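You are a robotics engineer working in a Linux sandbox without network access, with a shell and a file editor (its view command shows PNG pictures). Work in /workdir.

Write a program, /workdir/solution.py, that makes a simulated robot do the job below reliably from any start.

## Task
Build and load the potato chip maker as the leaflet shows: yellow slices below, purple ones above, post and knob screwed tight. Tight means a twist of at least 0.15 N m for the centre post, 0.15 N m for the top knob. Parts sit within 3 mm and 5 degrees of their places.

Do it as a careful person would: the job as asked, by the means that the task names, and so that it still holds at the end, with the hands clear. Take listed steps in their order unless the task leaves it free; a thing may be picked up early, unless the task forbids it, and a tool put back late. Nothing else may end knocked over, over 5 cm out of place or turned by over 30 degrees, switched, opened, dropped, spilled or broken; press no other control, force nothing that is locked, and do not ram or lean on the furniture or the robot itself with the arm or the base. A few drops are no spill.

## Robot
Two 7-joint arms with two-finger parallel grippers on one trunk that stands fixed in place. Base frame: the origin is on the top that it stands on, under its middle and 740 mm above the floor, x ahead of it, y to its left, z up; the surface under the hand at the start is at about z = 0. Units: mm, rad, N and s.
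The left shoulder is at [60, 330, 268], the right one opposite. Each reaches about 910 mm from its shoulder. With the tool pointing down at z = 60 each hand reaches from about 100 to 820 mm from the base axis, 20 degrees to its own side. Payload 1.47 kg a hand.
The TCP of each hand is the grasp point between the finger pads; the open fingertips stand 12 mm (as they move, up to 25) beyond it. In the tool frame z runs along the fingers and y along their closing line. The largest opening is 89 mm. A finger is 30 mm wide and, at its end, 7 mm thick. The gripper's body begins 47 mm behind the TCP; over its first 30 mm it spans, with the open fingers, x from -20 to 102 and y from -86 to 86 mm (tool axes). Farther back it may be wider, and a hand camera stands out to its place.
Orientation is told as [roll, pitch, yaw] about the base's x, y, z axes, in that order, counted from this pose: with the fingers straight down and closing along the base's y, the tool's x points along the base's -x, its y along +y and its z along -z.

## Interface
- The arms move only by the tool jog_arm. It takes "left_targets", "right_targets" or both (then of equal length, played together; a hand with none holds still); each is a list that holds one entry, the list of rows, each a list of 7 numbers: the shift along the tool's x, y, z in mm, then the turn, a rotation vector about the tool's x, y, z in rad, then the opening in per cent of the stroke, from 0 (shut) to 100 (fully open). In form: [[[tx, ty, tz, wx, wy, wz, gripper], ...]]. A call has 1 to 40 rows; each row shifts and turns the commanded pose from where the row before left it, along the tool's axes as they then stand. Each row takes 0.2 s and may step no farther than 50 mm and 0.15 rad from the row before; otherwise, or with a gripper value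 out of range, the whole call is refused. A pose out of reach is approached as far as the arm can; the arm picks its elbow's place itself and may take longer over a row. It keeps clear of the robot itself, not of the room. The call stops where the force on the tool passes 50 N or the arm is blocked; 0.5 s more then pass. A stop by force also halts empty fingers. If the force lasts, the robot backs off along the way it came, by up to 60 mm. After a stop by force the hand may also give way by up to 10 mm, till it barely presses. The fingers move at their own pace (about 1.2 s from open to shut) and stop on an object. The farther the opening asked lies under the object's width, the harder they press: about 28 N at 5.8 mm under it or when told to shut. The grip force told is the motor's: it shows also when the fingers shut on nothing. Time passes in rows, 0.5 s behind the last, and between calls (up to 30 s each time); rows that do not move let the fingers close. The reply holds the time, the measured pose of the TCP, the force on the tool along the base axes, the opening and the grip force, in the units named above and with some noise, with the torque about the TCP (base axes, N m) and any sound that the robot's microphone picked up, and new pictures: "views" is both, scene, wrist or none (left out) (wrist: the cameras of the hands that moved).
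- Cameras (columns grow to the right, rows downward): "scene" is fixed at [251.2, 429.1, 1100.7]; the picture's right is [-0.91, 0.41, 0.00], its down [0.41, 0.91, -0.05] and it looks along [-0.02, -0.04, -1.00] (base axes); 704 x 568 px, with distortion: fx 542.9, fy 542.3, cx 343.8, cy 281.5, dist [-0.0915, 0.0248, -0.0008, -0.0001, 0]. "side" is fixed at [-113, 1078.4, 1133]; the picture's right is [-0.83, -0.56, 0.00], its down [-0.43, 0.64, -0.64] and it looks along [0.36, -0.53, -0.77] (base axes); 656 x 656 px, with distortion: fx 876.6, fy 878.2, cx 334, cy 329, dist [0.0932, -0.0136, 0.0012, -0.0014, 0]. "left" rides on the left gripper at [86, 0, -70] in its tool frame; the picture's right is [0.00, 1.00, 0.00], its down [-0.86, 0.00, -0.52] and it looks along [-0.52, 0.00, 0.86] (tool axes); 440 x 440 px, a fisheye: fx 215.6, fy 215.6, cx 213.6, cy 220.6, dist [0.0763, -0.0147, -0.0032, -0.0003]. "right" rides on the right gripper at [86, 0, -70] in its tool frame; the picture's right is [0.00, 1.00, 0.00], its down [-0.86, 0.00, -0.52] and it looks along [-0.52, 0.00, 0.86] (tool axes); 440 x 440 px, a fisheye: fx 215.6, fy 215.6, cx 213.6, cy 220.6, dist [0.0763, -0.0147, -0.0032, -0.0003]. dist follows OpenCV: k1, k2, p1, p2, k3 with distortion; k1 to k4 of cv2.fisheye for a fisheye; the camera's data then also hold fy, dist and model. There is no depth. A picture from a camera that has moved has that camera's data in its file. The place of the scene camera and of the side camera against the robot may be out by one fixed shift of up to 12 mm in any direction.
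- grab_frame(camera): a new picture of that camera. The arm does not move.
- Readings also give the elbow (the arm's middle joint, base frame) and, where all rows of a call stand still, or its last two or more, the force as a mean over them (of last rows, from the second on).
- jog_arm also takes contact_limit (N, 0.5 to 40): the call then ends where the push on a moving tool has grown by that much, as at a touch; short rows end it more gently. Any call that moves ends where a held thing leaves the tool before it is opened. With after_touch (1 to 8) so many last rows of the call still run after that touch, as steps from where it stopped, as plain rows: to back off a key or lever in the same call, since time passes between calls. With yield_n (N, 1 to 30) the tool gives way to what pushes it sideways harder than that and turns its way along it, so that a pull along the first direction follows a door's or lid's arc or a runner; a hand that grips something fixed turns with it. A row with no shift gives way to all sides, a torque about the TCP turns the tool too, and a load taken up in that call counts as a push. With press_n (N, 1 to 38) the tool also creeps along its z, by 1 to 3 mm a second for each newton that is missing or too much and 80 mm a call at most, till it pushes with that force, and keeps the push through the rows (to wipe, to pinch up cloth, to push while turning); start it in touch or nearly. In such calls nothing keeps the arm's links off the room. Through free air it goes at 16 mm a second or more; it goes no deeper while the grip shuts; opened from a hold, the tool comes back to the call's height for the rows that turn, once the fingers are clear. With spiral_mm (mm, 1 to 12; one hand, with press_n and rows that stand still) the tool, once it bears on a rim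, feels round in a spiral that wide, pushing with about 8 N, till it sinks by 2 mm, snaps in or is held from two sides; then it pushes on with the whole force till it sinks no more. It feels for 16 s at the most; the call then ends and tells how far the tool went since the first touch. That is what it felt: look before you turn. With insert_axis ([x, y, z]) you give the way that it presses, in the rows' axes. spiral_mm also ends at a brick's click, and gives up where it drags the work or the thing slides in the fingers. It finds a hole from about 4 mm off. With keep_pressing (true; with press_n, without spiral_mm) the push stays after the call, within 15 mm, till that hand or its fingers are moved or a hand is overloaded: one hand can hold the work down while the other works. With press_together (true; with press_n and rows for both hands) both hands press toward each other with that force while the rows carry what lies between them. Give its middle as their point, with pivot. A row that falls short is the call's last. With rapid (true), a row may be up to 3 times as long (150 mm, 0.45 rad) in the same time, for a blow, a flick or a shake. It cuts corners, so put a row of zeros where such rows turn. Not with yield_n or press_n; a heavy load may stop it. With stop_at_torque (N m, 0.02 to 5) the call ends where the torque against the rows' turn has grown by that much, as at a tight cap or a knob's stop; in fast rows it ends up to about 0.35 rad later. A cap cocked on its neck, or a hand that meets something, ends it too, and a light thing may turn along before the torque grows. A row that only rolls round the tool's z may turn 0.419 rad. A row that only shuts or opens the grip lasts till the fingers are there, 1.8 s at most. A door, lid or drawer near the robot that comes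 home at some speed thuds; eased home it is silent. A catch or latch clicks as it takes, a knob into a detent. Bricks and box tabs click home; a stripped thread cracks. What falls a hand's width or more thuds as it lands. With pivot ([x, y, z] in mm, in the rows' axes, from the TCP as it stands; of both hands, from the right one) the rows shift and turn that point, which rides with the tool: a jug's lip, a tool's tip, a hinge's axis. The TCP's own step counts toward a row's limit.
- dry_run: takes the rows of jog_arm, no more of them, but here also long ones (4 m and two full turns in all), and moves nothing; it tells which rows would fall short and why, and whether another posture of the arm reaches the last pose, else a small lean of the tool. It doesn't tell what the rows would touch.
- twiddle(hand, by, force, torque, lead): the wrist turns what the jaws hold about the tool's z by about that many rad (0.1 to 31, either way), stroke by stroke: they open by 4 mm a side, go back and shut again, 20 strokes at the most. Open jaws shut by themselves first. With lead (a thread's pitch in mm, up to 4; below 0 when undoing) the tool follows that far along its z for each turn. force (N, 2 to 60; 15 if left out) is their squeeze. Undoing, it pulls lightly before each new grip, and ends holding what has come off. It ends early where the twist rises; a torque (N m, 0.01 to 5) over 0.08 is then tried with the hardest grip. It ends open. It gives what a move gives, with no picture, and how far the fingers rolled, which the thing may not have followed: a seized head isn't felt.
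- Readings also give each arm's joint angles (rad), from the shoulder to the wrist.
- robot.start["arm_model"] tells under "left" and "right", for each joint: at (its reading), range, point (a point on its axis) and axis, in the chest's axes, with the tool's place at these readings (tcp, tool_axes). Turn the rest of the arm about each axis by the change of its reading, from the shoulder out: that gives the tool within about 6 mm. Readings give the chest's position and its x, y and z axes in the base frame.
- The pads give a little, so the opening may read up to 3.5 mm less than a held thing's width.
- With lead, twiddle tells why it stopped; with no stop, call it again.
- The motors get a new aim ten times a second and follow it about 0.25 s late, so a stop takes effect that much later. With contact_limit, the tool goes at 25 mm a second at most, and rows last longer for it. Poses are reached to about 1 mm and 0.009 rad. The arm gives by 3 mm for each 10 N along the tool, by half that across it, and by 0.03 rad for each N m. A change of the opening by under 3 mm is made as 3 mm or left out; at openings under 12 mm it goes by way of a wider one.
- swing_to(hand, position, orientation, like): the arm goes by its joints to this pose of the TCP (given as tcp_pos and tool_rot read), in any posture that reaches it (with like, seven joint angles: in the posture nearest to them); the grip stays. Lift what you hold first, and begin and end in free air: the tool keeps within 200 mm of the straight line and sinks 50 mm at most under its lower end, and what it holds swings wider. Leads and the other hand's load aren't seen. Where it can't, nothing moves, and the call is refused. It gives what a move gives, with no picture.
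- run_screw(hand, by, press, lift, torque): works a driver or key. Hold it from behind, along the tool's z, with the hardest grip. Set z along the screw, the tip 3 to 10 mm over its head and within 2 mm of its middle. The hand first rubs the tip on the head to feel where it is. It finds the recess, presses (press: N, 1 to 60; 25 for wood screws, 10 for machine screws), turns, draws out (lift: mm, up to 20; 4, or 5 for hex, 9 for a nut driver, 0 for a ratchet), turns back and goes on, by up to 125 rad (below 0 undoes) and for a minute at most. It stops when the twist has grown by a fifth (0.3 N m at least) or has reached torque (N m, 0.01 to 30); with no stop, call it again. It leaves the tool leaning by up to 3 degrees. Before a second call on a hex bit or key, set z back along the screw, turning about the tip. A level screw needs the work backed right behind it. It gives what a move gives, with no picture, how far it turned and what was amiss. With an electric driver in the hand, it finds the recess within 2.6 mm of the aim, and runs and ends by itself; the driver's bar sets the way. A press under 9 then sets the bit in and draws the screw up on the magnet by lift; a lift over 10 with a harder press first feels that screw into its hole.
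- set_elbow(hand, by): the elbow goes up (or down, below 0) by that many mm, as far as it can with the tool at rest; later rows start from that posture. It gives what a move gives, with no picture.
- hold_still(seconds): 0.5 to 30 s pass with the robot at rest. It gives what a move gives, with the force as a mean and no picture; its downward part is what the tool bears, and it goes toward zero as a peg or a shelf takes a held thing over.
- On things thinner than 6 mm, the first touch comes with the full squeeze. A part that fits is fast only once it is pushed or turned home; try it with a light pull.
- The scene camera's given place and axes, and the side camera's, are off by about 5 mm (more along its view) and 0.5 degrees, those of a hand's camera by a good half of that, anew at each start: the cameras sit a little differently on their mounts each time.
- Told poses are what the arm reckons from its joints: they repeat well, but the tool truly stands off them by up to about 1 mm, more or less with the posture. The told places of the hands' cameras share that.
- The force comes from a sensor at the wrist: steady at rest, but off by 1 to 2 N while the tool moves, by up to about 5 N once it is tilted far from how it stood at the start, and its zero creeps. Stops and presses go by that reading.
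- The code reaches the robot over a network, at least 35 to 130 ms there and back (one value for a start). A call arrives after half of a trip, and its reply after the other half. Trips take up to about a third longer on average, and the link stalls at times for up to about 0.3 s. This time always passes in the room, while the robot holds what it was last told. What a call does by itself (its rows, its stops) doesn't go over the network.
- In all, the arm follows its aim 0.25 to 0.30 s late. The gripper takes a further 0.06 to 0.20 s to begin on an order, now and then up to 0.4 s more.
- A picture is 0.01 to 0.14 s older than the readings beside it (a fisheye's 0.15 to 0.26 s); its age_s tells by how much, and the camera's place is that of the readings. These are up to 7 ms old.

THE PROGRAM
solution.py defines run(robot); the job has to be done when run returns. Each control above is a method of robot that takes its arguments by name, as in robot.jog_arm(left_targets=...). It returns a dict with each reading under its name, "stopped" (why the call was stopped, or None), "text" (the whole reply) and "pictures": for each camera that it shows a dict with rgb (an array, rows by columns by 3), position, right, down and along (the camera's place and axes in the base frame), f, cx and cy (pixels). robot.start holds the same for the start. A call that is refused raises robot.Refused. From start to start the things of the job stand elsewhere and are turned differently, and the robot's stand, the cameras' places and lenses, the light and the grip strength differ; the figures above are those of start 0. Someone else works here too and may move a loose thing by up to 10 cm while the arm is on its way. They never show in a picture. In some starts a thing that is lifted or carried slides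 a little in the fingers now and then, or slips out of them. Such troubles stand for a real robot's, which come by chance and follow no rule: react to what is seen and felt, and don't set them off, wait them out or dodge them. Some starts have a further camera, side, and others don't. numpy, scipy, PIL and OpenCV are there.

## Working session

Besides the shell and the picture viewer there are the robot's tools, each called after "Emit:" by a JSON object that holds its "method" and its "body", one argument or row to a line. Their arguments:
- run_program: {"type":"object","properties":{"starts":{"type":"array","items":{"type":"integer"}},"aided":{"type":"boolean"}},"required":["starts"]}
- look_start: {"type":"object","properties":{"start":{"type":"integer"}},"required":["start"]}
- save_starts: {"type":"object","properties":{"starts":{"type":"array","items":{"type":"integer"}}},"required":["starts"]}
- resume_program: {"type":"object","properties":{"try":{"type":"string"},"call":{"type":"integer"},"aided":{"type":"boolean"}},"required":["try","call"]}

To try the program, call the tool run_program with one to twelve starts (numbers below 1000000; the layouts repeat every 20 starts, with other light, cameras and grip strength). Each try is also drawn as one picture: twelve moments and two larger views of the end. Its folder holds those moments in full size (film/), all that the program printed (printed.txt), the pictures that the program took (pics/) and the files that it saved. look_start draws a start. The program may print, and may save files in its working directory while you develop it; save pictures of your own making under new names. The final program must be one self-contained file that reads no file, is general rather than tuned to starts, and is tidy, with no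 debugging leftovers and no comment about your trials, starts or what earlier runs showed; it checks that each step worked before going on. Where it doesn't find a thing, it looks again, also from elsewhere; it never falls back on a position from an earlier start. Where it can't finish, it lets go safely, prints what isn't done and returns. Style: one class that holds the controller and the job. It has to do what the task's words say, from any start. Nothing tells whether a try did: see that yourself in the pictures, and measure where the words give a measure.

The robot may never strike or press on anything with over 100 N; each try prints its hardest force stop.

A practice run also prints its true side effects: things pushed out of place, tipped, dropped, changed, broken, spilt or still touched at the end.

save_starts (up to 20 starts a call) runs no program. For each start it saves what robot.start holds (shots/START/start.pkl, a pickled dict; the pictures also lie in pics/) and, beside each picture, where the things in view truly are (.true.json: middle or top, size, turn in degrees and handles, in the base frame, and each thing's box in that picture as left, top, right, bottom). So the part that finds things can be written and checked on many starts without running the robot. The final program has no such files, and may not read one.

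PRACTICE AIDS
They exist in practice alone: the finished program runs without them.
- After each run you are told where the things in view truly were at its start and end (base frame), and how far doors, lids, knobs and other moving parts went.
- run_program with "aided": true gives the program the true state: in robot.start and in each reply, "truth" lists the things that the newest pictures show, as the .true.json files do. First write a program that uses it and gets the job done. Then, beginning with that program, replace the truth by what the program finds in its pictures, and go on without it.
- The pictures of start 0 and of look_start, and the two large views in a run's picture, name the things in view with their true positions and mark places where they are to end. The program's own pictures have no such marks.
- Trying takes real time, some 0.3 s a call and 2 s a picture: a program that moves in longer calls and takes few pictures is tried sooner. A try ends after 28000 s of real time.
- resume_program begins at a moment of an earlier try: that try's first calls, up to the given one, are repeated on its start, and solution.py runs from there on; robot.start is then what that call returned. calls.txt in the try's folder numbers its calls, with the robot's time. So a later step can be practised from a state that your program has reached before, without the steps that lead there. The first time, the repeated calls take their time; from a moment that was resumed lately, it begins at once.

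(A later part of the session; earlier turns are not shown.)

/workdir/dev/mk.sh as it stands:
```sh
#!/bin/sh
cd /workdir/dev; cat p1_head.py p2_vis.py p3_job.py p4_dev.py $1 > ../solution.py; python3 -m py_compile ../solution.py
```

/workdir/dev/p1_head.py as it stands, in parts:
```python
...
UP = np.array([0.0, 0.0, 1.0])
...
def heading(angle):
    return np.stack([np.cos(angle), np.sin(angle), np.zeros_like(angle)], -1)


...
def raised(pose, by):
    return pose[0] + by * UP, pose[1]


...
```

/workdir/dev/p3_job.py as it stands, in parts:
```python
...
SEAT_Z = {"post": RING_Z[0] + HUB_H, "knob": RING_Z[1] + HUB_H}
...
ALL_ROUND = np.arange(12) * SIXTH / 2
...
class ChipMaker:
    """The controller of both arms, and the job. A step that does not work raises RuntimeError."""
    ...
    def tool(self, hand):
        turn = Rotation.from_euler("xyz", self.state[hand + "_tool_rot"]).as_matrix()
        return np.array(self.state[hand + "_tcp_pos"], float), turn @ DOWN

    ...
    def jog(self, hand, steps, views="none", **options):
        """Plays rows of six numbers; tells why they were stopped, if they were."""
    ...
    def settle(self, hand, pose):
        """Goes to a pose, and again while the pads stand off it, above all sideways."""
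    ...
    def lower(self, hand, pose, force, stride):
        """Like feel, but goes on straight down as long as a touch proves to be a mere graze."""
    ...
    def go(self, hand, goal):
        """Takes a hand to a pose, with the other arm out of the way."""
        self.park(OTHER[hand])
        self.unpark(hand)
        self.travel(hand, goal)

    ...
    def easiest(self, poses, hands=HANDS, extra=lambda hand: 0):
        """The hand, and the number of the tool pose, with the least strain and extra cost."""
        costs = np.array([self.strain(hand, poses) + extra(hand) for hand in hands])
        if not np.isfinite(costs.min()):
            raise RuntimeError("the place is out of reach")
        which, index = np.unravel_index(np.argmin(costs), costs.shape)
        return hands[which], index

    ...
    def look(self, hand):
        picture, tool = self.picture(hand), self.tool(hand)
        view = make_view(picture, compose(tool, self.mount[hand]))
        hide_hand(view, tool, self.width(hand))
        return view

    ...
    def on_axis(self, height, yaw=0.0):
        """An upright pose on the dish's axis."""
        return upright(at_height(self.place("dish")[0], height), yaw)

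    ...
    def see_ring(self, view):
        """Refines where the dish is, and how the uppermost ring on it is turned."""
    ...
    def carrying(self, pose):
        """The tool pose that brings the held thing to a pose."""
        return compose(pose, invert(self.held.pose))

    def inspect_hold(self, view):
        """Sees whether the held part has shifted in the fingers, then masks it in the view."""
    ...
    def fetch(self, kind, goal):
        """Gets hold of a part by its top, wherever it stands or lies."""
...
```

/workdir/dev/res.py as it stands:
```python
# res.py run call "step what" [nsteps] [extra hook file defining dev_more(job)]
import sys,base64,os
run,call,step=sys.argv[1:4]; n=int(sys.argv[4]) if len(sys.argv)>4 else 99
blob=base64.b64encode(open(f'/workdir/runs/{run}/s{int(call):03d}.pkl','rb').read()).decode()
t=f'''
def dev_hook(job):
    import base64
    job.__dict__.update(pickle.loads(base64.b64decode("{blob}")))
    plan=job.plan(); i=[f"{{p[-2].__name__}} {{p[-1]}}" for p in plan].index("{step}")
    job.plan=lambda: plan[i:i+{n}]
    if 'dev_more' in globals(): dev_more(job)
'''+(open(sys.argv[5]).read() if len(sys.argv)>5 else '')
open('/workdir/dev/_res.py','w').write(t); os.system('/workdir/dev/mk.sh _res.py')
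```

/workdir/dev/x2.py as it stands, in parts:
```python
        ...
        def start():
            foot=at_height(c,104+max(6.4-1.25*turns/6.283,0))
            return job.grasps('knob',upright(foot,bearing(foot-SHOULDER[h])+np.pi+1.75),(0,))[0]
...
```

```bash
cd /workdir; cat > dev/_k.py <<'E'
def dev_more(job):
    spy=job.robot
    def state():
        e=spy.r.grab_frame(camera='side' if 'side' in spy.start['pictures'] else 'scene')
        return [(t['name'][:3],np.round(t['centre']).astype(int).tolist(),t.get('tilt')) if 'slice' not in t['name'] else t.get('tilt') for t in e.get('truth') or [] if 'dish' in t['name'] or 'knob' in t['name'] or ('slice' in t['name'] and t['centre'][2]>30)]
    def run():
        kind='knob'; job.fetch(kind, job.on_axis(SEAT_Z[kind])); hand=job.held.hand
        tools=[job.carrying(job.on_axis(SEAT_Z[kind]+36,yaw)) for yaw in ALL_ROUND]
        i=job.easiest(tools,(hand,))[1]
        for off in ([0,1.2,0],[0,-0.8,0],[0,0,0]):
            job.go(hand,tools[i]); v=job.look(hand); job.inspect_hold(v); job.see_ring(v)
            seat=job.carrying(job.on_axis(SEAT_Z[kind],ALL_ROUND[i])); seat0=seat[0].copy(); seat=(seat[0]+off,seat[1])
            job.settle(hand,raised(seat,16))
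            print('off',off,state(),file=spy.f)
            for way in (-1,1):
                for k in range(16):
                    job.jog(hand,[[*(way*0.7*UP)@job.tool(hand)[1],0,0,0]]+[[0]*6]*2)
                    F=np.array(job.state[hand+'_contact_force']); d=job.tool(hand)[0]-seat0
                    print('  ',d,F,file=spy.f)
                    if np.linalg.norm(F)>6 and F[2]*way<0 or d[2]<5 or way>0 and d[2]>14: break
                print(state(),file=spy.f)
    job.run=run
E
python3 dev/res.py 045_start308 502 "screw_on knob" 1 dev/_k.py
```

```text
(no output)
```

Emit:
{"method": "resume_program", "body": {
  "try": "045_start308",
  "call": 502,
  "aided": true
}}

```text
start 308: the program ran to its end; ended at 921 s after 112 calls; force stops 0; side effects: ch knob is still touched; picture: runs/049_start308/film.png
truly, at the start (base frame, mm): drip dish middle [330.0, 0.0, 21.0], turned 86.0 degrees; slotted ring middle [234.0, -375.0, 13.0], turned -87.0 degrees; yellow potato slice middle [245.0, 340.0, 28.0], turned -82.0 degrees; yellow potato slice middle [288.0, 346.0, 28.0], turned -82.0 degrees; yellow potato slice middle [332.0, 352.0, 28.0], turned -82.0 degrees; yellow potato slice middle [376.0, 358.0, 28.0], turned -82.0 degrees; yellow potato slice middle [419.0, 364.0, 28.0], turned -82.0 degrees; yellow potato slice middle [463.0, 370.0, 28.0], turned -82.0 degrees; slotted ring middle [380.0, -278.0, 13.0], turned -87.0 degrees; purple potato slice middle [234.0, 419.0, 28.0], turned -82.0 degrees; purple potato slice middle [278.0, 425.0, 28.0], turned -82.0 degrees; purple potato slice middle [321.0, 431.0, 28.0], turned -82.0 degrees; purple potato slice middle [365.0, 437.0, 28.0], turned -82.0 degrees;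 purple potato slice middle [408.0, 443.0, 28.0], turned -82.0 degrees; purple potato slice middle [452.0, 449.0, 28.0], turned -82.0 degrees; centre post middle [401.0, -407.0, 49.0], turned 93.0 degrees
truly, at the end (base frame, mm): drip dish middle [328.0, 3.0, 21.0], turned 89.0 degrees; slotted ring middle [329.0, 4.0, 19.0], turned -18.0 degrees; yellow potato slice middle [366.0, 37.0, 36.0], turned 42.0 degrees; yellow potato slice middle [292.0, -29.0, 35.0], turned -138.0 degrees; yellow potato slice middle [318.0, 53.0, 35.0], turned -78.0 degrees; yellow potato slice middle [280.0, 19.0, 35.0], turned -18.0 degrees; slotted ring middle [327.0, 4.0, 95.0], turned -15.0 degrees; purple potato slice middle [234.0, 419.0, 28.0], turned -82.0 degrees; purple potato slice middle [278.0, 425.0, 28.0], turned -82.0 degrees; purple potato slice middle [321.0, 431.0, 28.0], turned -82.0 degrees; purple potato slice middle [365.0, 437.0, 28.0], turned -82.0 degrees; purple potato slice middle [408.0, 443.0, 28.0], turned -82.0 degrees; purple potato slice middle [452.0, 449.0, 28.0], turned -82.0 degrees; centre post middle [328.0, 3.0, 73.0], turned 148.0 degrees; top knob middle [328.0, 3.0, 125.0], turned 89.0 degrees; chip maker leaflet middle [602.0, 2.0, 133.0], turned -90.0 degrees
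```

```bash
cd /workdir; cp dev/final_v2.py solution.py; cut -c1-200 runs/049_start308/log.txt
```

```text
[12 812.2] confirm knob [ 213.6 -246.6    4.8] 0.0 1.0 0.96
[17 818.1] grab knob left miss [-0.1 -0.1  0.3] [1.283, 0.667, 0.033, 1.682, -0.03, 0.792, 0.279]
[18 819.7] width 27.5 27.8 [0.2, -0.3, 0.3]
[23 825.6] in hand knob [-0.5 -0.   0.3] [ 0.  -0.5  0. ] 0.46 0.93
[23 825.6] see ring 1 [329.6   0.7  86.6] 43.0 0.68 0.88
off [0, 1.2, 0] [('dri', [330, 0, 21], 0), 8, 8, 8, 8, ('top', [329, 2, 133], 0)]
   [-0.06  0.89 14.91] [ 0.4 -0.3  0. ]
   [-0.06  0.79 14.91] [ 0.3 -0.4 -0.1]
   [-0.16  0.99 13.81] [ 0.3 -0.5 -0.2]
   [ 0.04  0.69 13.71] [ 0.5 -0.9  2.2]
   [ 0.04  0.69 13.71] [ 0.7 -1.4  2.6]
   [ 0.04  0.89 13.71] [-0.6 -1.7  4.7]
   [ 0.14  0.89 13.71] [-0.4 -1.5  4.6]
   [ 0.14  0.79 13.71] [-1.1  0.9  7.4]
[('dri', [330, 0, 21], 0), 8, 8, 8, 8, ('top', [329, 2, 131], 0)]
   [ 0.24  0.69 13.71] [-1.   0.8  7.2]
   [-0.06  1.19 13.71] [ 0.9 -1.6  4.5]
   [-0.06  1.19 13.71] [ 0.4 -0.5  3.2]
   [-0.06  1.19 13.71] [ 0.3 -0.6  3.6]
   [-0.26  1.49 13.71] [ 0.3 -0.9  0.6]
   [-0.26  1.49 14.71] [ 0.2 -0.7  0. ]
[('dri', [330, 0, 21], 0), 8, 8, 8, 8, ('top', [329, 3, 132], 0)]
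[42 847.7] in hand knob [-0.4 -0.   0.3] [ 0.  -0.6  0. ] 0.46 0.98
[42 847.7] see ring 1 [329.5   0.8  86.5] 43.0 0.68 0.87
off [0, -0.8, 0] [('dri', [330, 0, 21], 0), 8, 8, 8, 8, ('top', [329, 0, 134], 0)]
   [-0.95 -0.88 15.41] [ 0.1 -0.4  0. ]
   [-0.65 -0.58 14.21] [-0.1 -0.6 -0.4]
   [-0.65 -0.68 14.21] [-0.1 -0.6  0. ]
   [-0.25 -1.18 13.01] [ 0.1 -0.6  0. ]
   [-0.25 -1.18 13.11] [ 0.1 -0.7  0. ]
   [-0.25 -0.98 12.21] [ 1.1 -1.1  0.6]
   [-0.05 -1.18 11.71] [ 1.  -1.   1.7]
   [ 0.05 -1.48 11.61] [ 2.9 -1.3  2. ]
   [ 0.45 -1.28  9.41] [ 2.5 -1.2 -0.1]
   [ 0.35 -1.28  9.61] [ 3.5 -1.3 -0.3]
   [ 0.35 -1.28  9.01] [ 3.3 -1.1  0.5]
   [ 0.05 -1.48  7.61] [ 3.  -1.8 -1.4]
   [ 0.25 -1.48  7.51] [ 1.  -0.3  2.3]
   [ 0.25 -1.48  7.51] [ 1.2 -0.2  2.5]
   [ 0.25 -1.48  7.41] [2.  0.3 4.3]
   [ 0.25 -1.48  7.41] [1.1 1.1 6.4]
[('dri', [329, 0, 21], 0), 8, 8, 8, 8, ('top', [329, 0, 125], 0)]
   [ 0.25 -1.48  7.41] [1.7 0.2 4. ]
   [ 0.25 -1.48  7.41] [ 2.8 -0.7  2.1]
   [ 0.25 -1.48  7.41] [ 2.6 -0.7  2.2]
   [ 0.15 -1.48  7.51] [ 3.  -1.7  0.5]
   [ 0.25 -1.48  7.41] [ 2.  -1.8 -1.5]
   [ 0.25 -1.48  7.41] [ 1.6 -1.6 -2.5]
   [-0.15 -1.58  9.91] [0.1 0.4 0.2]
   [-0.15 -1.68 10.71] [ 0.2 -0.1  0. ]
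   [-0.15 -1.68 10.71] [ 0.2 -0.2 -0.1]
   [-0.15 -1.38 11.81] [ 0.1 -0.2 -0.2]
   [-0.25 -1.38 12.71] [ 0.2  0.  -0.3]
   [-0.25 -1.38 12.61] [ 0.2  0.  -0.1]
   [-0.35 -1.18 13.51] [ 0.2 -0.4  0. ]
   [-0.45 -1.28 14.61] [ 0.2 -0.6 -0.2]
[('dri', [328, 0, 21], 0), 8, 8, 8, 8, ('top', [329, 0, 132], 0)]
[76 888.4] in hand knob [-0.5 -0.   0.3] [ 0.1 -0.6 -0. ] 0.46 0.98
[76 888.4] see ring 1 [328.3   1.3  86.5] 43.2 0.67 0.9
off [0, 0, 0] [('dri', [328, 0, 21], 0), 8, 8, 8, 8, ('top', [327, 2, 133], 0)]
   [-0.24 -0.18 15.51] [-0.1 -0.4  0.1]
   [ 1.06 -0.28 14.41] [ 0.1 -0.4 -0.1]
   [-0.34 -0.28 13.41] [ 0.2 -0.6 -0.4]
   [-0.24 -0.28 13.41] [ 0.2 -0.5 -0.1]
   [-0.04 -0.78 12.61] [ 0.8 -1.4  0.4]
   [ 0.26 -0.68 12.51] [ 0.2 -3.   1.3]
   [ 0.56 -0.98 10.81] [ 1.3 -3.   1. ]
   [ 0.56 -0.98 10.51] [ 1.3 -3.2  0.7]
   [ 0.76 -0.88  9.91] [ 1.  -3.8  0.8]
   [ 0.56 -0.58  9.21] [ 2.  -4.7  0.6]
   [ 1.36 -0.38  8.01] [ 2.6 -4.1 -0.2]
   [ 1.16 -0.58  7.91] [ 3.1 -3.7  0.3]
   [ 1.36 -0.48  7.81] [ 3.1 -2.3  2.6]
   [ 1.56 -0.48  7.61] [ 2.4 -1.4  4.1]
   [ 1.56 -0.48  7.61] [ 2.6 -1.1  4.3]
   [ 1.56 -0.48  7.61] [ 1.2 -0.1  6.8]
[('dri', [329, 1, 21], 0), 8, 8, 8, 8, ('top', [329, 1, 125], 0)]
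   [ 1.56 -0.48  7.61] [ 1.6 -1.2  4.8]
   [ 1.56 -0.48  7.61] [ 1.8 -1.2  4.4]
   [ 1.56 -0.48  7.61] [ 2.4 -1.9  2.6]
   [ 1.36 -0.48  7.71] [ 2.8 -2.6  0.7]
   [ 1.36 -0.48  7.81] [ 3.  -2.6  0.6]
   [ 0.86 -0.28  8.01] [ 2.9 -3.2 -0.9]
   [ 0.86 -0.28  8.11] [ 3.  -3.1 -0.7]
   [0.76 0.42 7.91] [ 2.1 -3.1 -2.5]
   [0.16 1.22 8.11] [ 0.4 -0.1 -6.3]
[('dri', [328, 3, 21], 0), 7, 7, 7, 8, ('top', [328, 3, 125], 0)]
cpu 1
```

```bash
cd /workdir; cat > dev/_k.py <<'E'
def dev_more(job):
    spy=job.robot
    def state():
        e=spy.r.grab_frame(camera='side' if 'side' in spy.start['pictures'] else 'scene')
        return [t.get('tilt') for t in e.get('truth') or [] if ('slice' in t['name'] and t['centre'][2]>30)]
    def run():
        ChipMaker.log=lambda *a: None
        out=open('trials.txt','w',buffering=1); rng=np.random.default_rng(SEED)
        kind='knob'; job.fetch(kind, job.on_axis(SEAT_Z[kind])); hand=job.held.hand
        for n in range(30):
            tools=[job.carrying(job.on_axis(SEAT_Z[kind]+36,yaw)) for yaw in ALL_ROUND]
            i=job.easiest(tools,(hand,))[1]
            job.go(hand,tools[i]); v=job.look(hand); job.inspect_hold(v); job.see_ring(v)
            off=np.array([0.9,-0.9,0])+heading(rng.uniform(0,6.3))*rng.uniform(0.6,1.7)
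            seat=job.carrying(job.on_axis(SEAT_Z[kind],ALL_ROUND[i])); seat0=seat[0].copy(); seat=(seat[0]+off,seat[1])
            job.settle(hand,raised(seat,16)); a=state(); d0=job.tool(hand)[0]-seat0
            left=job.lower(hand,raised(seat,-1),FORCE,STRIDE)-1
            print(n,job.known['dish'][0][:2],d0[:2],job.tool(hand)[0]-seat0,job.state[hand+'_contact_force'],a,state(),file=out)
            if left<9.5:
                job.jog(hand,[[0,0,0,0,0,-0.04]]*6+[[0,0,-0.4,0,0,-0.04]]*12)
            job.jog(hand,[[0,0,-1,0,0,0]]*10)
    job.run=run
SEED,FORCE,STRIDE=1,4,13/12
E
python3 dev/res.py 045_start308 502 "screw_on knob" 1 dev/_k.py
```

```text
(no output)
```

Emit:
{"method": "resume_program", "body": {
  "try": "045_start308",
  "call": 502,
  "aided": true
}}

```text
start 308: the program ran to its end; ended at 1199 s after 332 calls; force stops 0; side effects: ch knob is still touched; picture: runs/050_start308/film.png
truly, at the start (base frame, mm): drip dish middle [330.0, 0.0, 21.0], turned 86.0 degrees; slotted ring middle [234.0, -375.0, 13.0], turned -87.0 degrees; yellow potato slice middle [245.0, 340.0, 28.0], turned -82.0 degrees; yellow potato slice middle [288.0, 346.0, 28.0], turned -82.0 degrees; yellow potato slice middle [332.0, 352.0, 28.0], turned -82.0 degrees; yellow potato slice middle [376.0, 358.0, 28.0], turned -82.0 degrees; yellow potato slice middle [419.0, 364.0, 28.0], turned -82.0 degrees; yellow potato slice middle [463.0, 370.0, 28.0], turned -82.0 degrees; slotted ring middle [380.0, -278.0, 13.0], turned -87.0 degrees; purple potato slice middle [234.0, 419.0, 28.0], turned -82.0 degrees; purple potato slice middle [278.0, 425.0, 28.0], turned -82.0 degrees; purple potato slice middle [321.0, 431.0, 28.0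], turned -82.0 degrees; purple potato slice middle [365.0, 437.0, 28.0], turned -82.0 degrees; purple potato slice middle [408.0, 443.0, 28.0], turned -82.0 degrees; purple potato slice middle [452.0, 449.0, 28.0], turned -82.0 degrees; centre post middle [401.0, -407.0, 49.0], turned 93.0 degrees
truly, at the end (base frame, mm): drip dish middle [322.0, 2.0, 21.0], turned 86.0 degrees; slotted ring middle [322.0, 3.0, 19.0], turned -21.0 degrees; yellow potato slice middle [360.0, 34.0, 35.0], turned 39.0 degrees; yellow potato slice middle [283.0, -26.0, 35.0], turned -142.0 degrees; yellow potato slice middle [314.0, 52.0, 35.0], turned -81.0 degrees; yellow potato slice middle [276.0, 23.0, 35.0], turned -19.0 degrees; slotted ring middle [323.0, 2.0, 97.0], turned -103.0 degrees; purple potato slice middle [234.0, 419.0, 28.0], turned -82.0 degrees; purple potato slice middle [278.0, 425.0, 28.0], turned -82.0 degrees; purple potato slice middle [321.0, 431.0, 28.0], turned -82.0 degrees; purple potato slice middle [365.0, 437.0, 28.0], turned -82.0 degrees; purple potato slice middle [408.0, 443.0, 28.0], turned -82.0 degrees; purple potato slice middle [452.0, 449.0, 28.0], turned -82.0 degrees; centre post middle [322.0, 2.0, 75.0], turned 59.0 degrees; top knob middle [324.0, 1.0, 143.0], turned 84.0 degrees; chip maker leaflet middle [602.0, 2.0, 133.0], turned -90.0 degrees
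```

```bash
cd /workdir; cp dev/final_v2.py solution.py; cut -c1-200 runs/050_start308/trials.txt; tail -3 runs/050_start308/log.txt | cut -c1-200
```

```text
0 [329.51   0.34] [-0.5  -1.05] [ 0.3  -1.35  7.57] [1.2, -0.4, 0.9] [8, 8, 8, 8] [8, 8, 8, 8]
1 [327.65   0.42] [ 1.45 -0.13] [ 1.35 -0.93  7.77] [0.1, -1.6, 0.7] [8, 8, 8, 8] [8, 8, 8, 8]
2 [327.91   1.22] [0.2  0.47] [ 0.6  -1.03  7.97] [0.7, -1.3, 0.6] [8, 8, 8, 8] [8, 8, 8, 8]
3 [326.66   1.83] [ 1.54 -2.04] [ 1.74 -1.14 12.07] [0.0, -0.2, 0.0] [37, 8, 8, 8, 8] [37, 8, 8, 8, 8]
4 [326.57   2.04] [ 0.34 -0.35] [ 0.94 -1.05  8.27] [-0.6, 0.1, 0.6] [37, 8, 8, 8, 8] [37, 8, 8, 8, 8]
5 [325.18   2.45] [ 0.92 -1.26] [ 1.22 -0.96  8.27] [-0.4, 0.6, 0.2] [8, 8, 8, 8] [8, 8, 8, 8]
6 [324.73   1.36] [0.27 0.63] [ 0.47 -0.17  8.57] [-0.2, -1.2, 0.3] [8, 8, 8, 9] [8, 8, 8, 9]
7 [324.35   1.3 ] [0.16 0.79] [0.36 0.69 8.67] [-0.2, -0.1, 0.5] [8, 8, 8, 9] [8, 8, 8, 9]
8 [324.17   1.93] [1.53 0.26] [0.43 0.06 8.77] [-0.6, -0.1, 0.1] [8, 8, 8, 9] [8, 8, 8, 10]
9 [325.23   2.47] [ 1.28 -0.38] [ 0.38 -0.48 13.67] [-0.5, -0.3, -0.1] [8, 11, 8, 12] [8, 11, 8, 12]
10 [325.    2.1] [ 1.   -2.01] [ 1.2  -2.41 14.97] [-0.1, -0.4, 0.5] [8, 11, 8, 12] [8, 11, 8, 12]
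11 [324.9    2.52] [-0.7  -1.03] [-0.8  -0.53  9.07] [-0.5, -0.3, 0.3] [8, 11, 8, 12] [7, 11, 8, 12]
12 [324.14   2.24] [ 2.57 -1.55] [ 2.37 -1.55 15.27] [-0.1, -0.3, 0.3] [8, 11, 8, 12] [8, 11, 8, 12]
13 [324.27   2.97] [-0.17 -1.18] [-0.87 -0.98  9.27] [-0.9, 0.1, 0.1] [8, 11, 8, 12] [8, 11, 8, 12]
14 [322.57   2.14] [1.64 0.15] [ 1.34 -0.15  9.57] [-0.3, -0.5, 0.4] [8, 11, 8, 12] [8, 11, 8, 12]
15 [323.51   2.92] [ 0.2  -0.83] [ 0.2  -0.83  9.57] [0.1, 0.2, 0.6] [8, 11, 8, 12] [8, 11, 8, 12]
16 [323.44   2.39] [-0.03 -2.1 ] [ 0.27 -2.3  15.57] [0.0, -0.2, 1.0] [8, 11, 8, 12] [8, 11, 8, 12]
17 [323.17   2.46] [ 0.03 -1.97] [ 0.03 -1.47 14.17] [0.2, -0.3, 0.4] [8, 11, 8, 12] [8, 11, 8, 12]
18 [323.11   2.62] [ 2.3  -0.33] [ 1.3  -0.63 14.07] [-0.2, -0.4, 0.7] [8, 11, 8, 12] [8, 11, 8, 12]
19 [323.51   2.56] [ 0.1  -0.97] [ 0.3  -0.47 13.57] [-0.2, -0.5, 0.0] [8, 11, 8, 12] [8, 11, 8, 12]
20 [323.19   2.16] [ 0.12 -1.97] [ 0.42 -2.17 15.27] [0.0, -0.4, 0.3] [8, 11, 8, 12] [8, 11, 8, 12]
21 [323.26   2.41] [-0.45 -0.72] [ 0.15 -0.72 13.67] [0.1, 0.3, 0.7] [8, 11, 8, 12] [8, 11, 8, 12]
22 [323.37   2.39] [ 1.34 -1.9 ] [ 1.34 -2.4  15.27] [0.0, -0.4, 0.5] [8, 11, 8, 12] [8, 11, 8, 12]
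23 [323.25   2.04] [-1.45 -1.35] [-0.65  0.15  9.47] [-0.2, 3.1, 0.9] [8, 11, 8, 12] [8, 11, 9, 12]
24 [322.12   1.17] [1.88 0.71] [ 2.28  0.11 15.57] [0.1, -0.3, 0.6] [8, 11, 8, 12] [8, 11, 8, 12]
25 [322.     1.22] [ 0.18 -2.33] [ 0.48 -2.73 15.82] [0.2, -0.2, 0.9] [8, 11, 8, 12] [8, 11, 8, 12]
26 [322.08   1.23] [1.   0.46] [0.4  0.26 9.82] [-0.6, -0.5, 0.4] [8, 11, 8, 12] [8, 11, 8, 12]
27 [322.64   2.25] [ 1.73 -0.16] [ 1.03 -0.36 14.82] [-0.5, -0.2, 0.1] [8, 11, 8, 12] [8, 11, 8, 12]
28 [323.15   2.21] [ 1.82 -1.92] [ 1.92 -2.02 16.02] [0.0, -0.2, 0.7] [8, 11, 8, 12, 12] [8, 11, 8, 12, 12]
29 [323.01   2.14] [ 1.77 -1.45] [ 1.97 -1.75 15.82] [-0.1, 0.1, 0.8] [8, 11, 8, 12] [8, 11, 8, 12]
[270 1194.9]   jog_arm {'stopped': "stopped in row 3 (left hand): the force on the tool changed by as much as was asked"}
[271 1196.2]   jog_arm {'stopped': "stopped in row 3 (left hand): the force on the tool changed by as much as was asked"}
cpu 6
```

```bash
cd /workdir; cmp solution.py dev/final_v2.py && echo same
```

```text
same
```

Emit:
{"method": "run_program", "body": {
  "starts": [410,411,412,413,414,415,416,417,418,419]
}}

```text
start 410: the program ran to its end; ended at 807 s after 512 calls; force stops 0; side effects: none; picture: runs/051_start410/film.png
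truly, at the start (base frame, mm): drip dish middle [288.0, 358.0, 21.0], turned 31.0 degrees; slotted ring middle [177.0, -52.0, 13.0], turned -92.0 degrees; yellow potato slice middle [165.0, 613.0, 28.0], turned -89.0 degrees; yellow potato slice middle [209.0, 614.0, 28.0], turned -89.0 degrees; yellow potato slice middle [253.0, 615.0, 28.0], turned -89.0 degrees; yellow potato slice middle [297.0, 615.0, 28.0], turned -89.0 degrees; yellow potato slice middle [341.0, 616.0, 28.0], turned -89.0 degrees; yellow potato slice middle [385.0, 617.0, 28.0], turned -89.0 degrees; slotted ring middle [331.0, 32.0, 13.0], turned -92.0 degrees; purple potato slice middle [164.0, 693.0, 28.0], turned -89.0 degrees; purple potato slice middle [208.0, 694.0, 28.0], turned -89.0 degrees; purple potato slice middle [252.0, 695.0, 28.0], turned -89.0 degrees; purple potato slice middle [296.0, 695.0, 28.0], turned -89.0 degrees; purple potato slice middle [340.0, 696.0, 28.0], turned -89.0 degrees; purple potato slice middle [384.0, 697.0, 28.0], turned -89.0 degrees; centre post middle [340.0, -99.0, 49.0], turned 88.0 degrees
truly, at the end (base frame, mm): drip dish middle [288.0, 356.0, 21.0], turned 33.0 degrees; slotted ring middle [288.0, 356.0, 95.0], turned -80.0 degrees; yellow potato slice middle [328.0, 388.0, 35.0], turned -141.0 degrees; yellow potato slice middle [336.0, 338.0, 35.0], turned 160.0 degrees; yellow potato slice middle [297.0, 307.0, 35.0], turned 99.0 degrees; yellow potato slice middle [281.0, 406.0, 35.0], turned -81.0 degrees; yellow potato slice middle [251.0, 326.0, 35.0], turned -141.0 degrees; yellow potato slice middle [244.0, 374.0, 35.0], turned 159.0 degrees; slotted ring middle [288.0, 356.0, 19.0], turned -21.0 degrees; purple potato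 slice middle [336.0, 339.0, 111.0], turned 160.0 degrees; purple potato slice middle [327.0, 389.0, 111.0], turned -140.0 degrees; purple potato slice middle [297.0, 306.0, 111.0], turned 100.0 degrees; purple potato slice middle [279.0, 405.0, 111.0], turned -79.0 degrees; purple potato slice middle [251.0, 324.0, 111.0], turned -140.0 degrees; purple potato slice middle [243.0, 373.0, 111.0], turned 160.0 degrees; centre post middle [288.0, 356.0, 72.0], turned 127.0 degrees

start 411: the program ran to its end; ended at 875 s after 553 calls; force stops 0; side effects: none; picture: runs/051_start411/film.png
truly, at the start (base frame, mm): drip dish middle [340.0, 137.0, 21.0], turned 78.0 degrees; slotted ring middle [234.0, -412.0, 13.0], turned -87.0 degrees; yellow potato slice middle [225.0, 325.0, 28.0], turned -88.0 degrees; yellow potato slice middle [269.0, 326.0, 28.0], turned -88.0 degrees; yellow potato slice middle [313.0, 328.0, 28.0], turned -88.0 degrees; yellow potato slice middle [357.0, 329.0, 28.0], turned -88.0 degrees; yellow potato slice middle [401.0, 331.0, 28.0], turned -88.0 degrees; yellow potato slice middle [445.0, 332.0, 28.0], turned -88.0 degrees; slotted ring middle [380.0, -316.0, 13.0], turned -87.0 degrees; purple potato slice middle [223.0, 405.0, 28.0], turned -88.0 degrees; purple potato slice middle [267.0, 406.0, 28.0], turned -88.0 degrees; purple potato slice middle [311.0, 408.0, 28.0], turned -88.0 degrees; purple potato slice middle [355.0, 409.0, 28.0], turned -88.0 degrees; purple potato slice middle [399.0, 411.0, 28.0], turned -88.0 degrees; purple potato slice middle [443.0, 412.0, 28.0], turned -88.0 degrees; centre post middle [401.0, -445.0, 49.0], turned 93.0 degrees
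truly, at the end (base frame, mm): drip dish middle [340.0, 136.0, 21.0], turned 79.0 degrees; slotted ring middle [340.0, 137.0, 19.0], turned -4.0 degrees; yellow potato slice middle [391.0, 133.0, 35.0], turned 176.0 degrees; yellow potato slice middle [362.0, 93.0, 35.0], turned -64.0 degrees; yellow potato slice middle [367.0, 177.0, 35.0], turned 55.0 degrees; yellow potato slice middle [313.0, 97.0, 35.0], turned -124.0 degrees; yellow potato slice middle [318.0, 183.0, 35.0], turned -64.0 degrees; yellow potato slice middle [289.0, 141.0, 35.0], turned -4.0 degrees; slotted ring middle [339.0, 136.0, 95.0], turned -5.0 degrees; purple potato slice middle [387.0, 132.0, 111.0], turned 175.0 degrees; purple potato slice middle [360.0, 92.0, 111.0], turned 116.0 degrees; purple potato slice middle [310.0, 94.0, 111.0], turned 55.0 degrees; purple potato slice middle [368.0, 178.0, 111.0], turned -124.0 degrees; purple potato slice middle [290.0, 141.0, 111.0], turned 176.0 degrees; purple potato slice middle [318.0, 180.0, 111.0], turned 115.0 degrees; centre post middle [340.0, 136.0, 72.0], turned 175.0 degrees

start 412: the program ran to its end; ended at 441 s after 285 calls; force stops 0; side effects: none; picture: runs/051_start412/film.png
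truly, at the start (base frame, mm): drip dish middle [328.0, 284.0, 21.0], turned 170.0 degrees; slotted ring middle [267.0, -201.0, 13.0], turned -97.0 degrees; yellow potato slice middle [232.0, 568.0, 28.0], turned -96.0 degrees; yellow potato slice middle [276.0, 563.0, 28.0], turned -96.0 degrees; yellow potato slice middle [320.0, 559.0, 28.0], turned -96.0 degrees; yellow potato slice middle [364.0, 554.0, 28.0], turned -96.0 degrees; yellow potato slice middle [407.0, 550.0, 28.0], turned -96.0 degrees; yellow potato slice middle [451.0, 546.0, 28.0], turned -96.0 degrees; slotted ring middle [426.0, -129.0, 13.0], turned -97.0 degrees; purple potato slice middle [240.0, 647.0, 28.0], turned -96.0 degrees; purple potato slice middle [284.0, 643.0, 28.0], turned -96.0 degrees; purple potato slice middle [328.0, 638.0, 28.0], turned -96.0 degrees; purple potato slice middle [372.0, 634.0, 28.0], turned -96.0 degrees; purple potato slice middle [415.0, 630.0, 28.0], turned -96.0 degrees; purple potato slice middle [459.0, 625.0, 28.0], turned -96.0 degrees; centre post middle [426.0, -260.0, 49.0], turned 83.0 degrees
truly, at the end (base frame, mm): drip dish middle [328.0, 284.0, 21.0], turned 170.0 degrees; slotted ring middle [267.0, -201.0, 13.0], turned -97.0 degrees; yellow potato slice middle [366.0, 253.0, 35.0], turned 145.0 degrees; yellow potato slice middle [373.0, 308.0, 35.0], turned -160.0 degrees; yellow potato slice middle [333.0, 335.0, 35.0], turned -96.0 degrees; yellow potato slice middle [324.0, 233.0, 35.0], turned 83.0 degrees; yellow potato slice middle [282.0, 266.0, 35.0], turned -157.0 degrees; yellow potato slice middle [288.0, 313.0, 35.0], turned 144.0 degrees; slotted ring middle [327.0, 285.0, 19.0], turned -36.0 degrees; purple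 potato slice middle [240.0, 647.0, 28.0], turned -96.0 degrees; purple potato slice middle [284.0, 643.0, 28.0], turned -96.0 degrees; purple potato slice middle [328.0, 638.0, 28.0], turned -96.0 degrees; purple potato slice middle [372.0, 634.0, 28.0], turned -96.0 degrees; purple potato slice middle [415.0, 630.0, 28.0], turned -96.0 degrees; purple potato slice middle [459.0, 625.0, 28.0], turned -96.0 degrees; centre post middle [402.0, 281.0, 26.0], turned 82.0 degrees
Setback: the post is not on its thread.
Setback: the post is not on its thread.
Setback: the post is not on its thread.
Setback: the fingers met something on their way round the post.
Setback: the fingers met something on their way round the post.
Setback: the fingers met something on their way round the post.
Setback: the fingers met something on their way round the post.
Not done: screwing the centre post tight, checking the yellow slices, putting the upper ring on, screwing the top knob tight, loading the purple slices.

start 413: the program ran to its end; ended at 1039 s after 653 calls; force stops 0; side effects: none; picture: runs/051_start413/film.png
truly, at the start (base frame, mm): drip dish middle [332.0, 117.0, 21.0], turned -17.0 degrees; slotted ring middle [226.0, -305.0, 13.0], turned -91.0 degrees; yellow potato slice middle [230.0, 373.0, 28.0], turned -75.0 degrees; yellow potato slice middle [273.0, 384.0, 28.0], turned -75.0 degrees; yellow potato slice middle [315.0, 395.0, 28.0], turned -75.0 degrees; yellow potato slice middle [358.0, 407.0, 28.0], turned -75.0 degrees; yellow potato slice middle [400.0, 418.0, 28.0], turned -75.0 degrees; yellow potato slice middle [443.0, 429.0, 28.0], turned -75.0 degrees; slotted ring middle [378.0, -218.0, 13.0], turned -91.0 degrees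; purple potato slice middle [210.0, 450.0, 28.0], turned -75.0 degrees; purple potato slice middle [252.0, 461.0, 28.0], turned -75.0 degrees; purple potato slice middle [295.0, 473.0, 28.0], turned -75.0 degrees; purple potato slice middle [337.0, 484.0, 28.0], turned -75.0 degrees; purple potato slice middle [380.0, 495.0, 28.0], turned -75.0 degrees; purple potato slice middle [422.0, 507.0, 28.0], turned -75.0 degrees; centre post middle [390.0, -348.0, 49.0], turned 89.0 degrees
truly, at the end (base frame, mm): drip dish middle [332.0, 116.0, 21.0], turned -16.0 degrees; slotted ring middle [332.0, 117.0, 19.0], turned -66.0 degrees; yellow potato slice middle [352.0, 73.0, 35.0], turned -65.0 degrees; yellow potato slice middle [304.0, 78.0, 35.0], turned -126.0 degrees; yellow potato slice middle [361.0, 157.0, 35.0], turned 53.0 degrees; yellow potato slice middle [282.0, 123.0, 35.0], turned -6.0 degrees; yellow potato slice middle [312.0, 163.0, 35.0], turned -66.0 degrees; slotted ring middle [333.0, 117.0, 95.0], turned -63.0 degrees; purple potato slice middle [384.0, 114.0, 111.0], turned 177.0 degrees; purple potato slice middle [355.0, 72.0, 111.0], turned 116.0 degrees; purple potato slice middle [360.0, 159.0, 111.0], turned -123.0 degrees; purple potato slice middle [306.0, 77.0, 111.0], turned 56.0 degrees; purple potato slice middle [283.0, 120.0, 111.0], turned 177.0 degrees; purple potato slice middle [311.0, 161.0, 111.0], turned 117.0 degrees; centre post middle [332.0, 116.0, 72.0], turned 142.0 degrees; top knob middle [332.0, 116.0, 118.0], turned 113.0 degrees
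Setback: the purple slice slipped out of the fingers.
Setback: the purple slice slipped out of the fingers.

start 414: the program ran to its end; ended at 961 s after 597 calls; force stops 0; side effects: none; picture: runs/051_start414/film.png
truly, at the start (base frame, mm): drip dish middle [328.0, 3.0, 21.0], turned -93.0 degrees; slotted ring middle [236.0, -413.0, 13.0], turned -90.0 degrees; yellow potato slice middle [240.0, 294.0, 28.0], turned -85.0 degrees; yellow potato slice middle [284.0, 298.0, 28.0], turned -85.0 degrees; yellow potato slice middle [328.0, 302.0, 28.0], turned -85.0 degrees; yellow potato slice middle [372.0, 306.0, 28.0], turned -85.0 degrees; yellow potato slice middle [416.0, 310.0, 28.0], turned -85.0 degrees; yellow potato slice middle [459.0, 314.0, 28.0], turned -85.0 degrees; slotted ring middle [385.0, -322.0, 13.0], turned -90.0 degrees; purple potato slice middle [233.0, 374.0, 28.0], turned -85.0 degrees; purple potato slice middle [277.0, 378.0, 28.0], turned -85.0 degrees; purple potato slice middle [321.0, 382.0, 28.0], turned -85.0 degrees; purple potato slice middle [365.0, 386.0, 28.0], turned -85.0 degrees; purple potato slice middle [408.0, 390.0, 28.0], turned -85.0 degrees; purple potato slice middle [452.0, 394.0, 28.0], turned -85.0 degrees; centre post middle [401.0, -452.0, 49.0], turned 90.0 degrees
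truly, at the end (base frame, mm): drip dish middle [329.0, 2.0, 21.0], turned -91.0 degrees; slotted ring middle [329.0, 3.0, 19.0], turned -15.0 degrees; yellow potato slice middle [378.0, -10.0, 35.0], turned -14.0 degrees; yellow potato slice middle [341.0, -44.0, 35.0], turned -76.0 degrees; yellow potato slice middle [364.0, 39.0, 35.0], turned 44.0 degrees; yellow potato slice middle [294.0, -32.0, 35.0], turned -135.0 degrees; yellow potato slice middle [281.0, 17.0, 35.0], turned -16.0 degrees; yellow potato slice middle [316.0, 51.0, 35.0], turned -75.0 degrees; slotted ring middle [328.0, 3.0, 95.0], turned -16.0 degrees; purple potato slice middle [341.0, -45.0, 111.0], turned -76.0 degrees; purple potato slice middle [377.0, -11.0, 111.0], turned 164.0 degrees; purple potato slice middle [292.0, -33.0, 111.0], turned 44.0 degrees; purple potato slice middle [364.0, 38.0, 111.0], turned -136.0 degrees; purple potato slice middle [282.0, 16.0, 111.0], turned 163.0 degrees; purple potato slice middle [317.0, 50.0, 111.0], turned 104.0 degrees; centre post middle [329.0, 2.0, 72.0], turned 175.0 degrees

start 415: the program ran to its end; ended at 806 s after 526 calls; force stops 0; side effects: none; picture: runs/051_start415/film.png
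truly, at the start (base frame, mm): drip dish middle [348.0, 321.0, 21.0], turned -76.0 degrees; slotted ring middle [248.0, -60.0, 13.0], turned -92.0 degrees; yellow potato slice middle [235.0, 613.0, 28.0], turned -97.0 degrees; yellow potato slice middle [278.0, 607.0, 28.0], turned -97.0 degrees; yellow potato slice middle [322.0, 602.0, 28.0], turned -97.0 degrees; yellow potato slice middle [366.0, 597.0, 28.0], turned -97.0 degrees; yellow potato slice middle [409.0, 592.0, 28.0], turned -97.0 degrees; yellow potato slice middle [453.0, 587.0, 28.0], turned -97.0 degrees; slotted ring middle [402.0, 25.0, 13.0], turned -92.0 degrees; purple potato slice middle [244.0, 692.0, 28.0], turned -97.0 degrees; purple potato slice middle [288.0, 687.0, 28.0], turned -97.0 degrees; purple potato slice middle [331.0, 682.0, 28.0], turned -97.0 degrees; purple potato slice middle [375.0, 676.0, 28.0], turned -97.0 degrees; purple potato slice middle [419.0, 671.0, 28.0], turned -97.0 degrees; purple potato slice middle [462.0, 666.0, 28.0], turned -97.0 degrees; centre post middle [412.0, -106.0, 49.0], turned 88.0 degrees
truly, at the end (base frame, mm): drip dish middle [348.0, 322.0, 21.0], turned -76.0 degrees; slotted ring middle [349.0, 322.0, 19.0], turned -31.0 degrees; yellow potato slice middle [393.0, 296.0, 35.0], turned 150.0 degrees; yellow potato slice middle [394.0, 347.0, 35.0], turned -151.0 degrees; yellow potato slice middle [349.0, 272.0, 35.0], turned 89.0 degrees; yellow potato slice middle [350.0, 373.0, 35.0], turned -91.0 degrees; yellow potato slice middle [307.0, 297.0, 35.0], turned -151.0 degrees; yellow potato slice middle [307.0, 346.0, 35.0], turned 149.0 degrees; slotted ring middle [349.0, 323.0, 95.0], turned -30.0 degrees; purple potato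 slice middle [394.0, 298.0, 111.0], turned 150.0 degrees; purple potato slice middle [393.0, 348.0, 111.0], turned -150.0 degrees; purple potato slice middle [349.0, 273.0, 111.0], turned 91.0 degrees; purple potato slice middle [349.0, 374.0, 111.0], turned -90.0 degrees; purple potato slice middle [307.0, 297.0, 111.0], turned -150.0 degrees; purple potato slice middle [307.0, 346.0, 111.0], turned 151.0 degrees; centre post middle [348.0, 322.0, 72.0], turned 140.0 degrees

start 416: the program ran to its end; ended at 838 s after 548 calls; force stops 0; side effects: none; picture: runs/051_start416/film.png
truly, at the start (base frame, mm): drip dish middle [285.0, 307.0, 21.0], turned -11.0 degrees; slotted ring middle [167.0, -130.0, 13.0], turned -88.0 degrees; yellow potato slice middle [179.0, 522.0, 28.0], turned -81.0 degrees; yellow potato slice middle [222.0, 529.0, 28.0], turned -81.0 degrees; yellow potato slice middle [265.0, 536.0, 28.0], turned -81.0 degrees; yellow potato slice middle [309.0, 543.0, 28.0], turned -81.0 degrees; yellow potato slice middle [352.0, 550.0, 28.0], turned -81.0 degrees; yellow potato slice middle [396.0, 557.0, 28.0], turned -81.0 degrees; slotted ring middle [315.0, -36.0, 13.0], turned -88.0 degrees; purple potato slice middle [166.0, 601.0, 28.0], turned -81.0 degrees; purple potato slice middle [209.0, 608.0, 28.0], turned -81.0 degrees; purple potato slice middle [253.0, 615.0, 28.0], turned -81.0 degrees; purple potato slice middle [296.0, 622.0, 28.0], turned -81.0 degrees; purple potato slice middle [340.0, 629.0, 28.0], turned -81.0 degrees; purple potato slice middle [383.0, 636.0, 28.0], turned -81.0 degrees; centre post middle [334.0, -165.0, 49.0], turned 92.0 degrees
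truly, at the end (base frame, mm): drip dish middle [285.0, 308.0, 21.0], turned -11.0 degrees; slotted ring middle [286.0, 307.0, 19.0], turned -96.0 degrees; yellow potato slice middle [327.0, 278.0, 35.0], turned 145.0 degrees; yellow potato slice middle [332.0, 329.0, 35.0], turned -156.0 degrees; yellow potato slice middle [281.0, 258.0, 35.0], turned 85.0 degrees; yellow potato slice middle [291.0, 359.0, 35.0], turned -96.0 degrees; yellow potato slice middle [244.0, 338.0, 35.0], turned 145.0 degrees; yellow potato slice middle [239.0, 286.0, 35.0], turned -155.0 degrees; slotted ring middle [286.0, 307.0, 95.0], turned -36.0 degrees; purple potato slice middle [333.0, 329.0, 111.0], turned -155.0 degrees; purple potato slice middle [327.0, 278.0, 111.0], turned 145.0 degrees; purple potato slice middle [291.0, 359.0, 111.0], turned -96.0 degrees; purple potato slice middle [281.0, 256.0, 111.0], turned 84.0 degrees; purple potato slice middle [247.0, 336.0, 111.0], turned 144.0 degrees; purple potato slice middle [239.0, 286.0, 111.0], turned -156.0 degrees; centre post middle [285.0, 308.0, 72.0], turned 143.0 degrees

start 417: the program ran to its end; ended at 872 s after 545 calls; force stops 0; side effects: none; picture: runs/051_start417/film.png
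truly, at the start (base frame, mm): drip dish middle [362.0, -145.0, 21.0], turned -93.0 degrees; slotted ring middle [225.0, -593.0, 13.0], turned -83.0 degrees; yellow potato slice middle [232.0, 170.0, 28.0], turned -99.0 degrees; yellow potato slice middle [276.0, 163.0, 28.0], turned -99.0 degrees; yellow potato slice middle [319.0, 156.0, 28.0], turned -99.0 degrees; yellow potato slice middle [363.0, 149.0, 28.0], turned -99.0 degrees; yellow potato slice middle [406.0, 142.0, 28.0], turned -99.0 degrees; yellow potato slice middle [450.0, 135.0, 28.0], turned -99.0 degrees; slotted ring middle [363.0, -486.0, 13.0], turned -83.0 degrees; purple potato slice middle [245.0, 249.0, 28.0], turned -99.0 degrees; purple potato slice middle [289.0, 242.0, 28.0], turned -99.0 degrees; purple potato slice middle [332.0, 235.0, 28.0], turned -99.0 degrees; purple potato slice middle [375.0, 228.0, 28.0], turned -99.0 degrees; purple potato slice middle [419.0, 221.0, 28.0], turned -99.0 degrees; purple potato slice middle [462.0, 214.0, 28.0], turned -99.0 degrees; centre post middle [393.0, -613.0, 49.0], turned 97.0 degrees
truly, at the end (base frame, mm): drip dish middle [361.0, -145.0, 21.0], turned -93.0 degrees; slotted ring middle [361.0, -146.0, 19.0], turned -27.0 degrees; yellow potato slice middle [364.0, -196.0, 35.0], turned -86.0 degrees; yellow potato slice middle [405.0, -168.0, 35.0], turned -26.0 degrees; yellow potato slice middle [319.0, -174.0, 35.0], turned 33.0 degrees; yellow potato slice middle [402.0, -119.0, 35.0], turned 33.0 degrees; yellow potato slice middle [316.0, -124.0, 35.0], turned -27.0 degrees; yellow potato slice middle [358.0, -96.0, 35.0], turned -87.0 degrees; slotted ring middle [362.0, -146.0, 95.0], turned -25.0 degrees;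 purple potato slice middle [366.0, -198.0, 111.0], turned -85.0 degrees; purple potato slice middle [406.0, -167.0, 111.0], turned -26.0 degrees; purple potato slice middle [319.0, -175.0, 111.0], turned 35.0 degrees; purple potato slice middle [402.0, -118.0, 111.0], turned 35.0 degrees; purple potato slice middle [315.0, -124.0, 111.0], turned -25.0 degrees; purple potato slice middle [358.0, -94.0, 111.0], turned -85.0 degrees; centre post middle [361.0, -145.0, 72.0], turned 149.0 degrees

start 418: the program ran to its end; ended at 882 s after 538 calls; force stops 0; side effects: none; picture: runs/051_start418/film.png
truly, at the start (base frame, mm): drip dish middle [343.0, 99.0, 21.0], turned 169.0 degrees; slotted ring middle [255.0, -406.0, 13.0], turned -92.0 degrees; yellow potato slice middle [244.0, 330.0, 28.0], turned -86.0 degrees; yellow potato slice middle [288.0, 333.0, 28.0], turned -86.0 degrees; yellow potato slice middle [332.0, 337.0, 28.0], turned -86.0 degrees; yellow potato slice middle [375.0, 340.0, 28.0], turned -86.0 degrees; yellow potato slice middle [419.0, 343.0, 28.0], turned -86.0 degrees; yellow potato slice middle [463.0, 347.0, 28.0], turned -86.0 degrees; slotted ring middle [407.0, -321.0, 13.0], turned -92.0 degrees; purple potato slice middle [238.0, 410.0, 28.0], turned -86.0 degrees; purple potato slice middle [282.0, 413.0, 28.0], turned -86.0 degrees; purple potato slice middle [326.0, 417.0, 28.0], turned -86.0 degrees; purple potato slice middle [369.0, 420.0, 28.0], turned -86.0 degrees; purple potato slice middle [413.0, 423.0, 28.0], turned -86.0 degrees; purple potato slice middle [457.0, 426.0, 28.0], turned -86.0 degrees; centre post middle [418.0, -451.0, 49.0], turned 88.0 degrees
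truly, at the end (base frame, mm): drip dish middle [342.0, 98.0, 21.0], turned 170.0 degrees; slotted ring middle [342.0, 98.0, 19.0], turned -9.0 degrees; yellow potato slice middle [360.0, 51.0, 35.0], turned 111.0 degrees; yellow potato slice middle [390.0, 91.0, 35.0], turned -9.0 degrees; yellow potato slice middle [312.0, 60.0, 35.0], turned -129.0 degrees; yellow potato slice middle [373.0, 136.0, 35.0], turned 51.0 degrees; yellow potato slice middle [293.0, 106.0, 35.0], turned -9.0 degrees; yellow potato slice middle [324.0, 145.0, 35.0], turned -69.0 degrees; slotted ring middle [342.0, 98.0, 95.0], turned -8.0 degrees; purple potato slice middle [359.0, 53.0, 111.0], turned 112.0 degrees; purple potato slice middle [392.0, 90.0, 111.0], turned 172.0 degrees; purple potato slice middle [311.0, 58.0, 111.0], turned 51.0 degrees; purple potato slice middle [373.0, 138.0, 111.0], turned -127.0 degrees; purple potato slice middle [293.0, 104.0, 111.0], turned 172.0 degrees; purple potato slice middle [324.0, 143.0, 111.0], turned 112.0 degrees; centre post middle [342.0, 98.0, 72.0], turned 169.0 degrees

start 419: the program ran to its end; ended at 859 s after 529 calls; force stops 0; side effects: none; picture: runs/051_start419/film.png
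truly, at the start (base frame, mm): drip dish middle [324.0, 249.0, 21.0], turned 168.0 degrees; slotted ring middle [233.0, -207.0, 13.0], turned -94.0 degrees; yellow potato slice middle [231.0, 548.0, 28.0], turned -84.0 degrees; yellow potato slice middle [275.0, 553.0, 28.0], turned -84.0 degrees; yellow potato slice middle [319.0, 557.0, 28.0], turned -84.0 degrees; yellow potato slice middle [363.0, 562.0, 28.0], turned -84.0 degrees; yellow potato slice middle [406.0, 566.0, 28.0], turned -84.0 degrees; yellow potato slice middle [450.0, 571.0, 28.0], turned -84.0 degrees; slotted ring middle [390.0, -129.0, 13.0], turned -94.0 degrees; purple potato slice middle [223.0, 628.0, 28.0], turned -84.0 degrees; purple potato slice middle [267.0, 632.0, 28.0], turned -84.0 degrees; purple potato slice middle [311.0, 637.0, 28.0], turned -84.0 degrees; purple potato slice middle [355.0, 641.0, 28.0], turned -84.0 degrees; purple potato slice middle [398.0, 646.0, 28.0], turned -84.0 degrees; purple potato slice middle [442.0, 650.0, 28.0], turned -84.0 degrees; centre post middle [395.0, -260.0, 49.0], turned 86.0 degrees
truly, at the end (base frame, mm): drip dish middle [323.0, 249.0, 21.0], turned 169.0 degrees; slotted ring middle [324.0, 249.0, 95.0], turned -44.0 degrees; yellow potato slice middle [360.0, 212.0, 35.0], turned 134.0 degrees; yellow potato slice middle [374.0, 260.0, 35.0], turned -166.0 degrees; yellow potato slice middle [338.0, 298.0, 35.0], turned -106.0 degrees; yellow potato slice middle [310.0, 200.0, 35.0], turned 74.0 degrees; yellow potato slice middle [277.0, 238.0, 35.0], turned -166.0 degrees; yellow potato slice middle [291.0, 284.0, 35.0], turned 134.0 degrees; slotted ring middle [324.0, 249.0, 19.0], turned -47.0 degrees; purple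 potato slice middle [361.0, 213.0, 111.0], turned 136.0 degrees; purple potato slice middle [374.0, 263.0, 111.0], turned -164.0 degrees; purple potato slice middle [312.0, 199.0, 111.0], turned 76.0 degrees; purple potato slice middle [337.0, 299.0, 111.0], turned -104.0 degrees; purple potato slice middle [277.0, 237.0, 111.0], turned -164.0 degrees; purple potato slice middle [290.0, 283.0, 111.0], turned 136.0 degrees; centre post middle [323.0, 249.0, 72.0], turned 109.0 degrees
```

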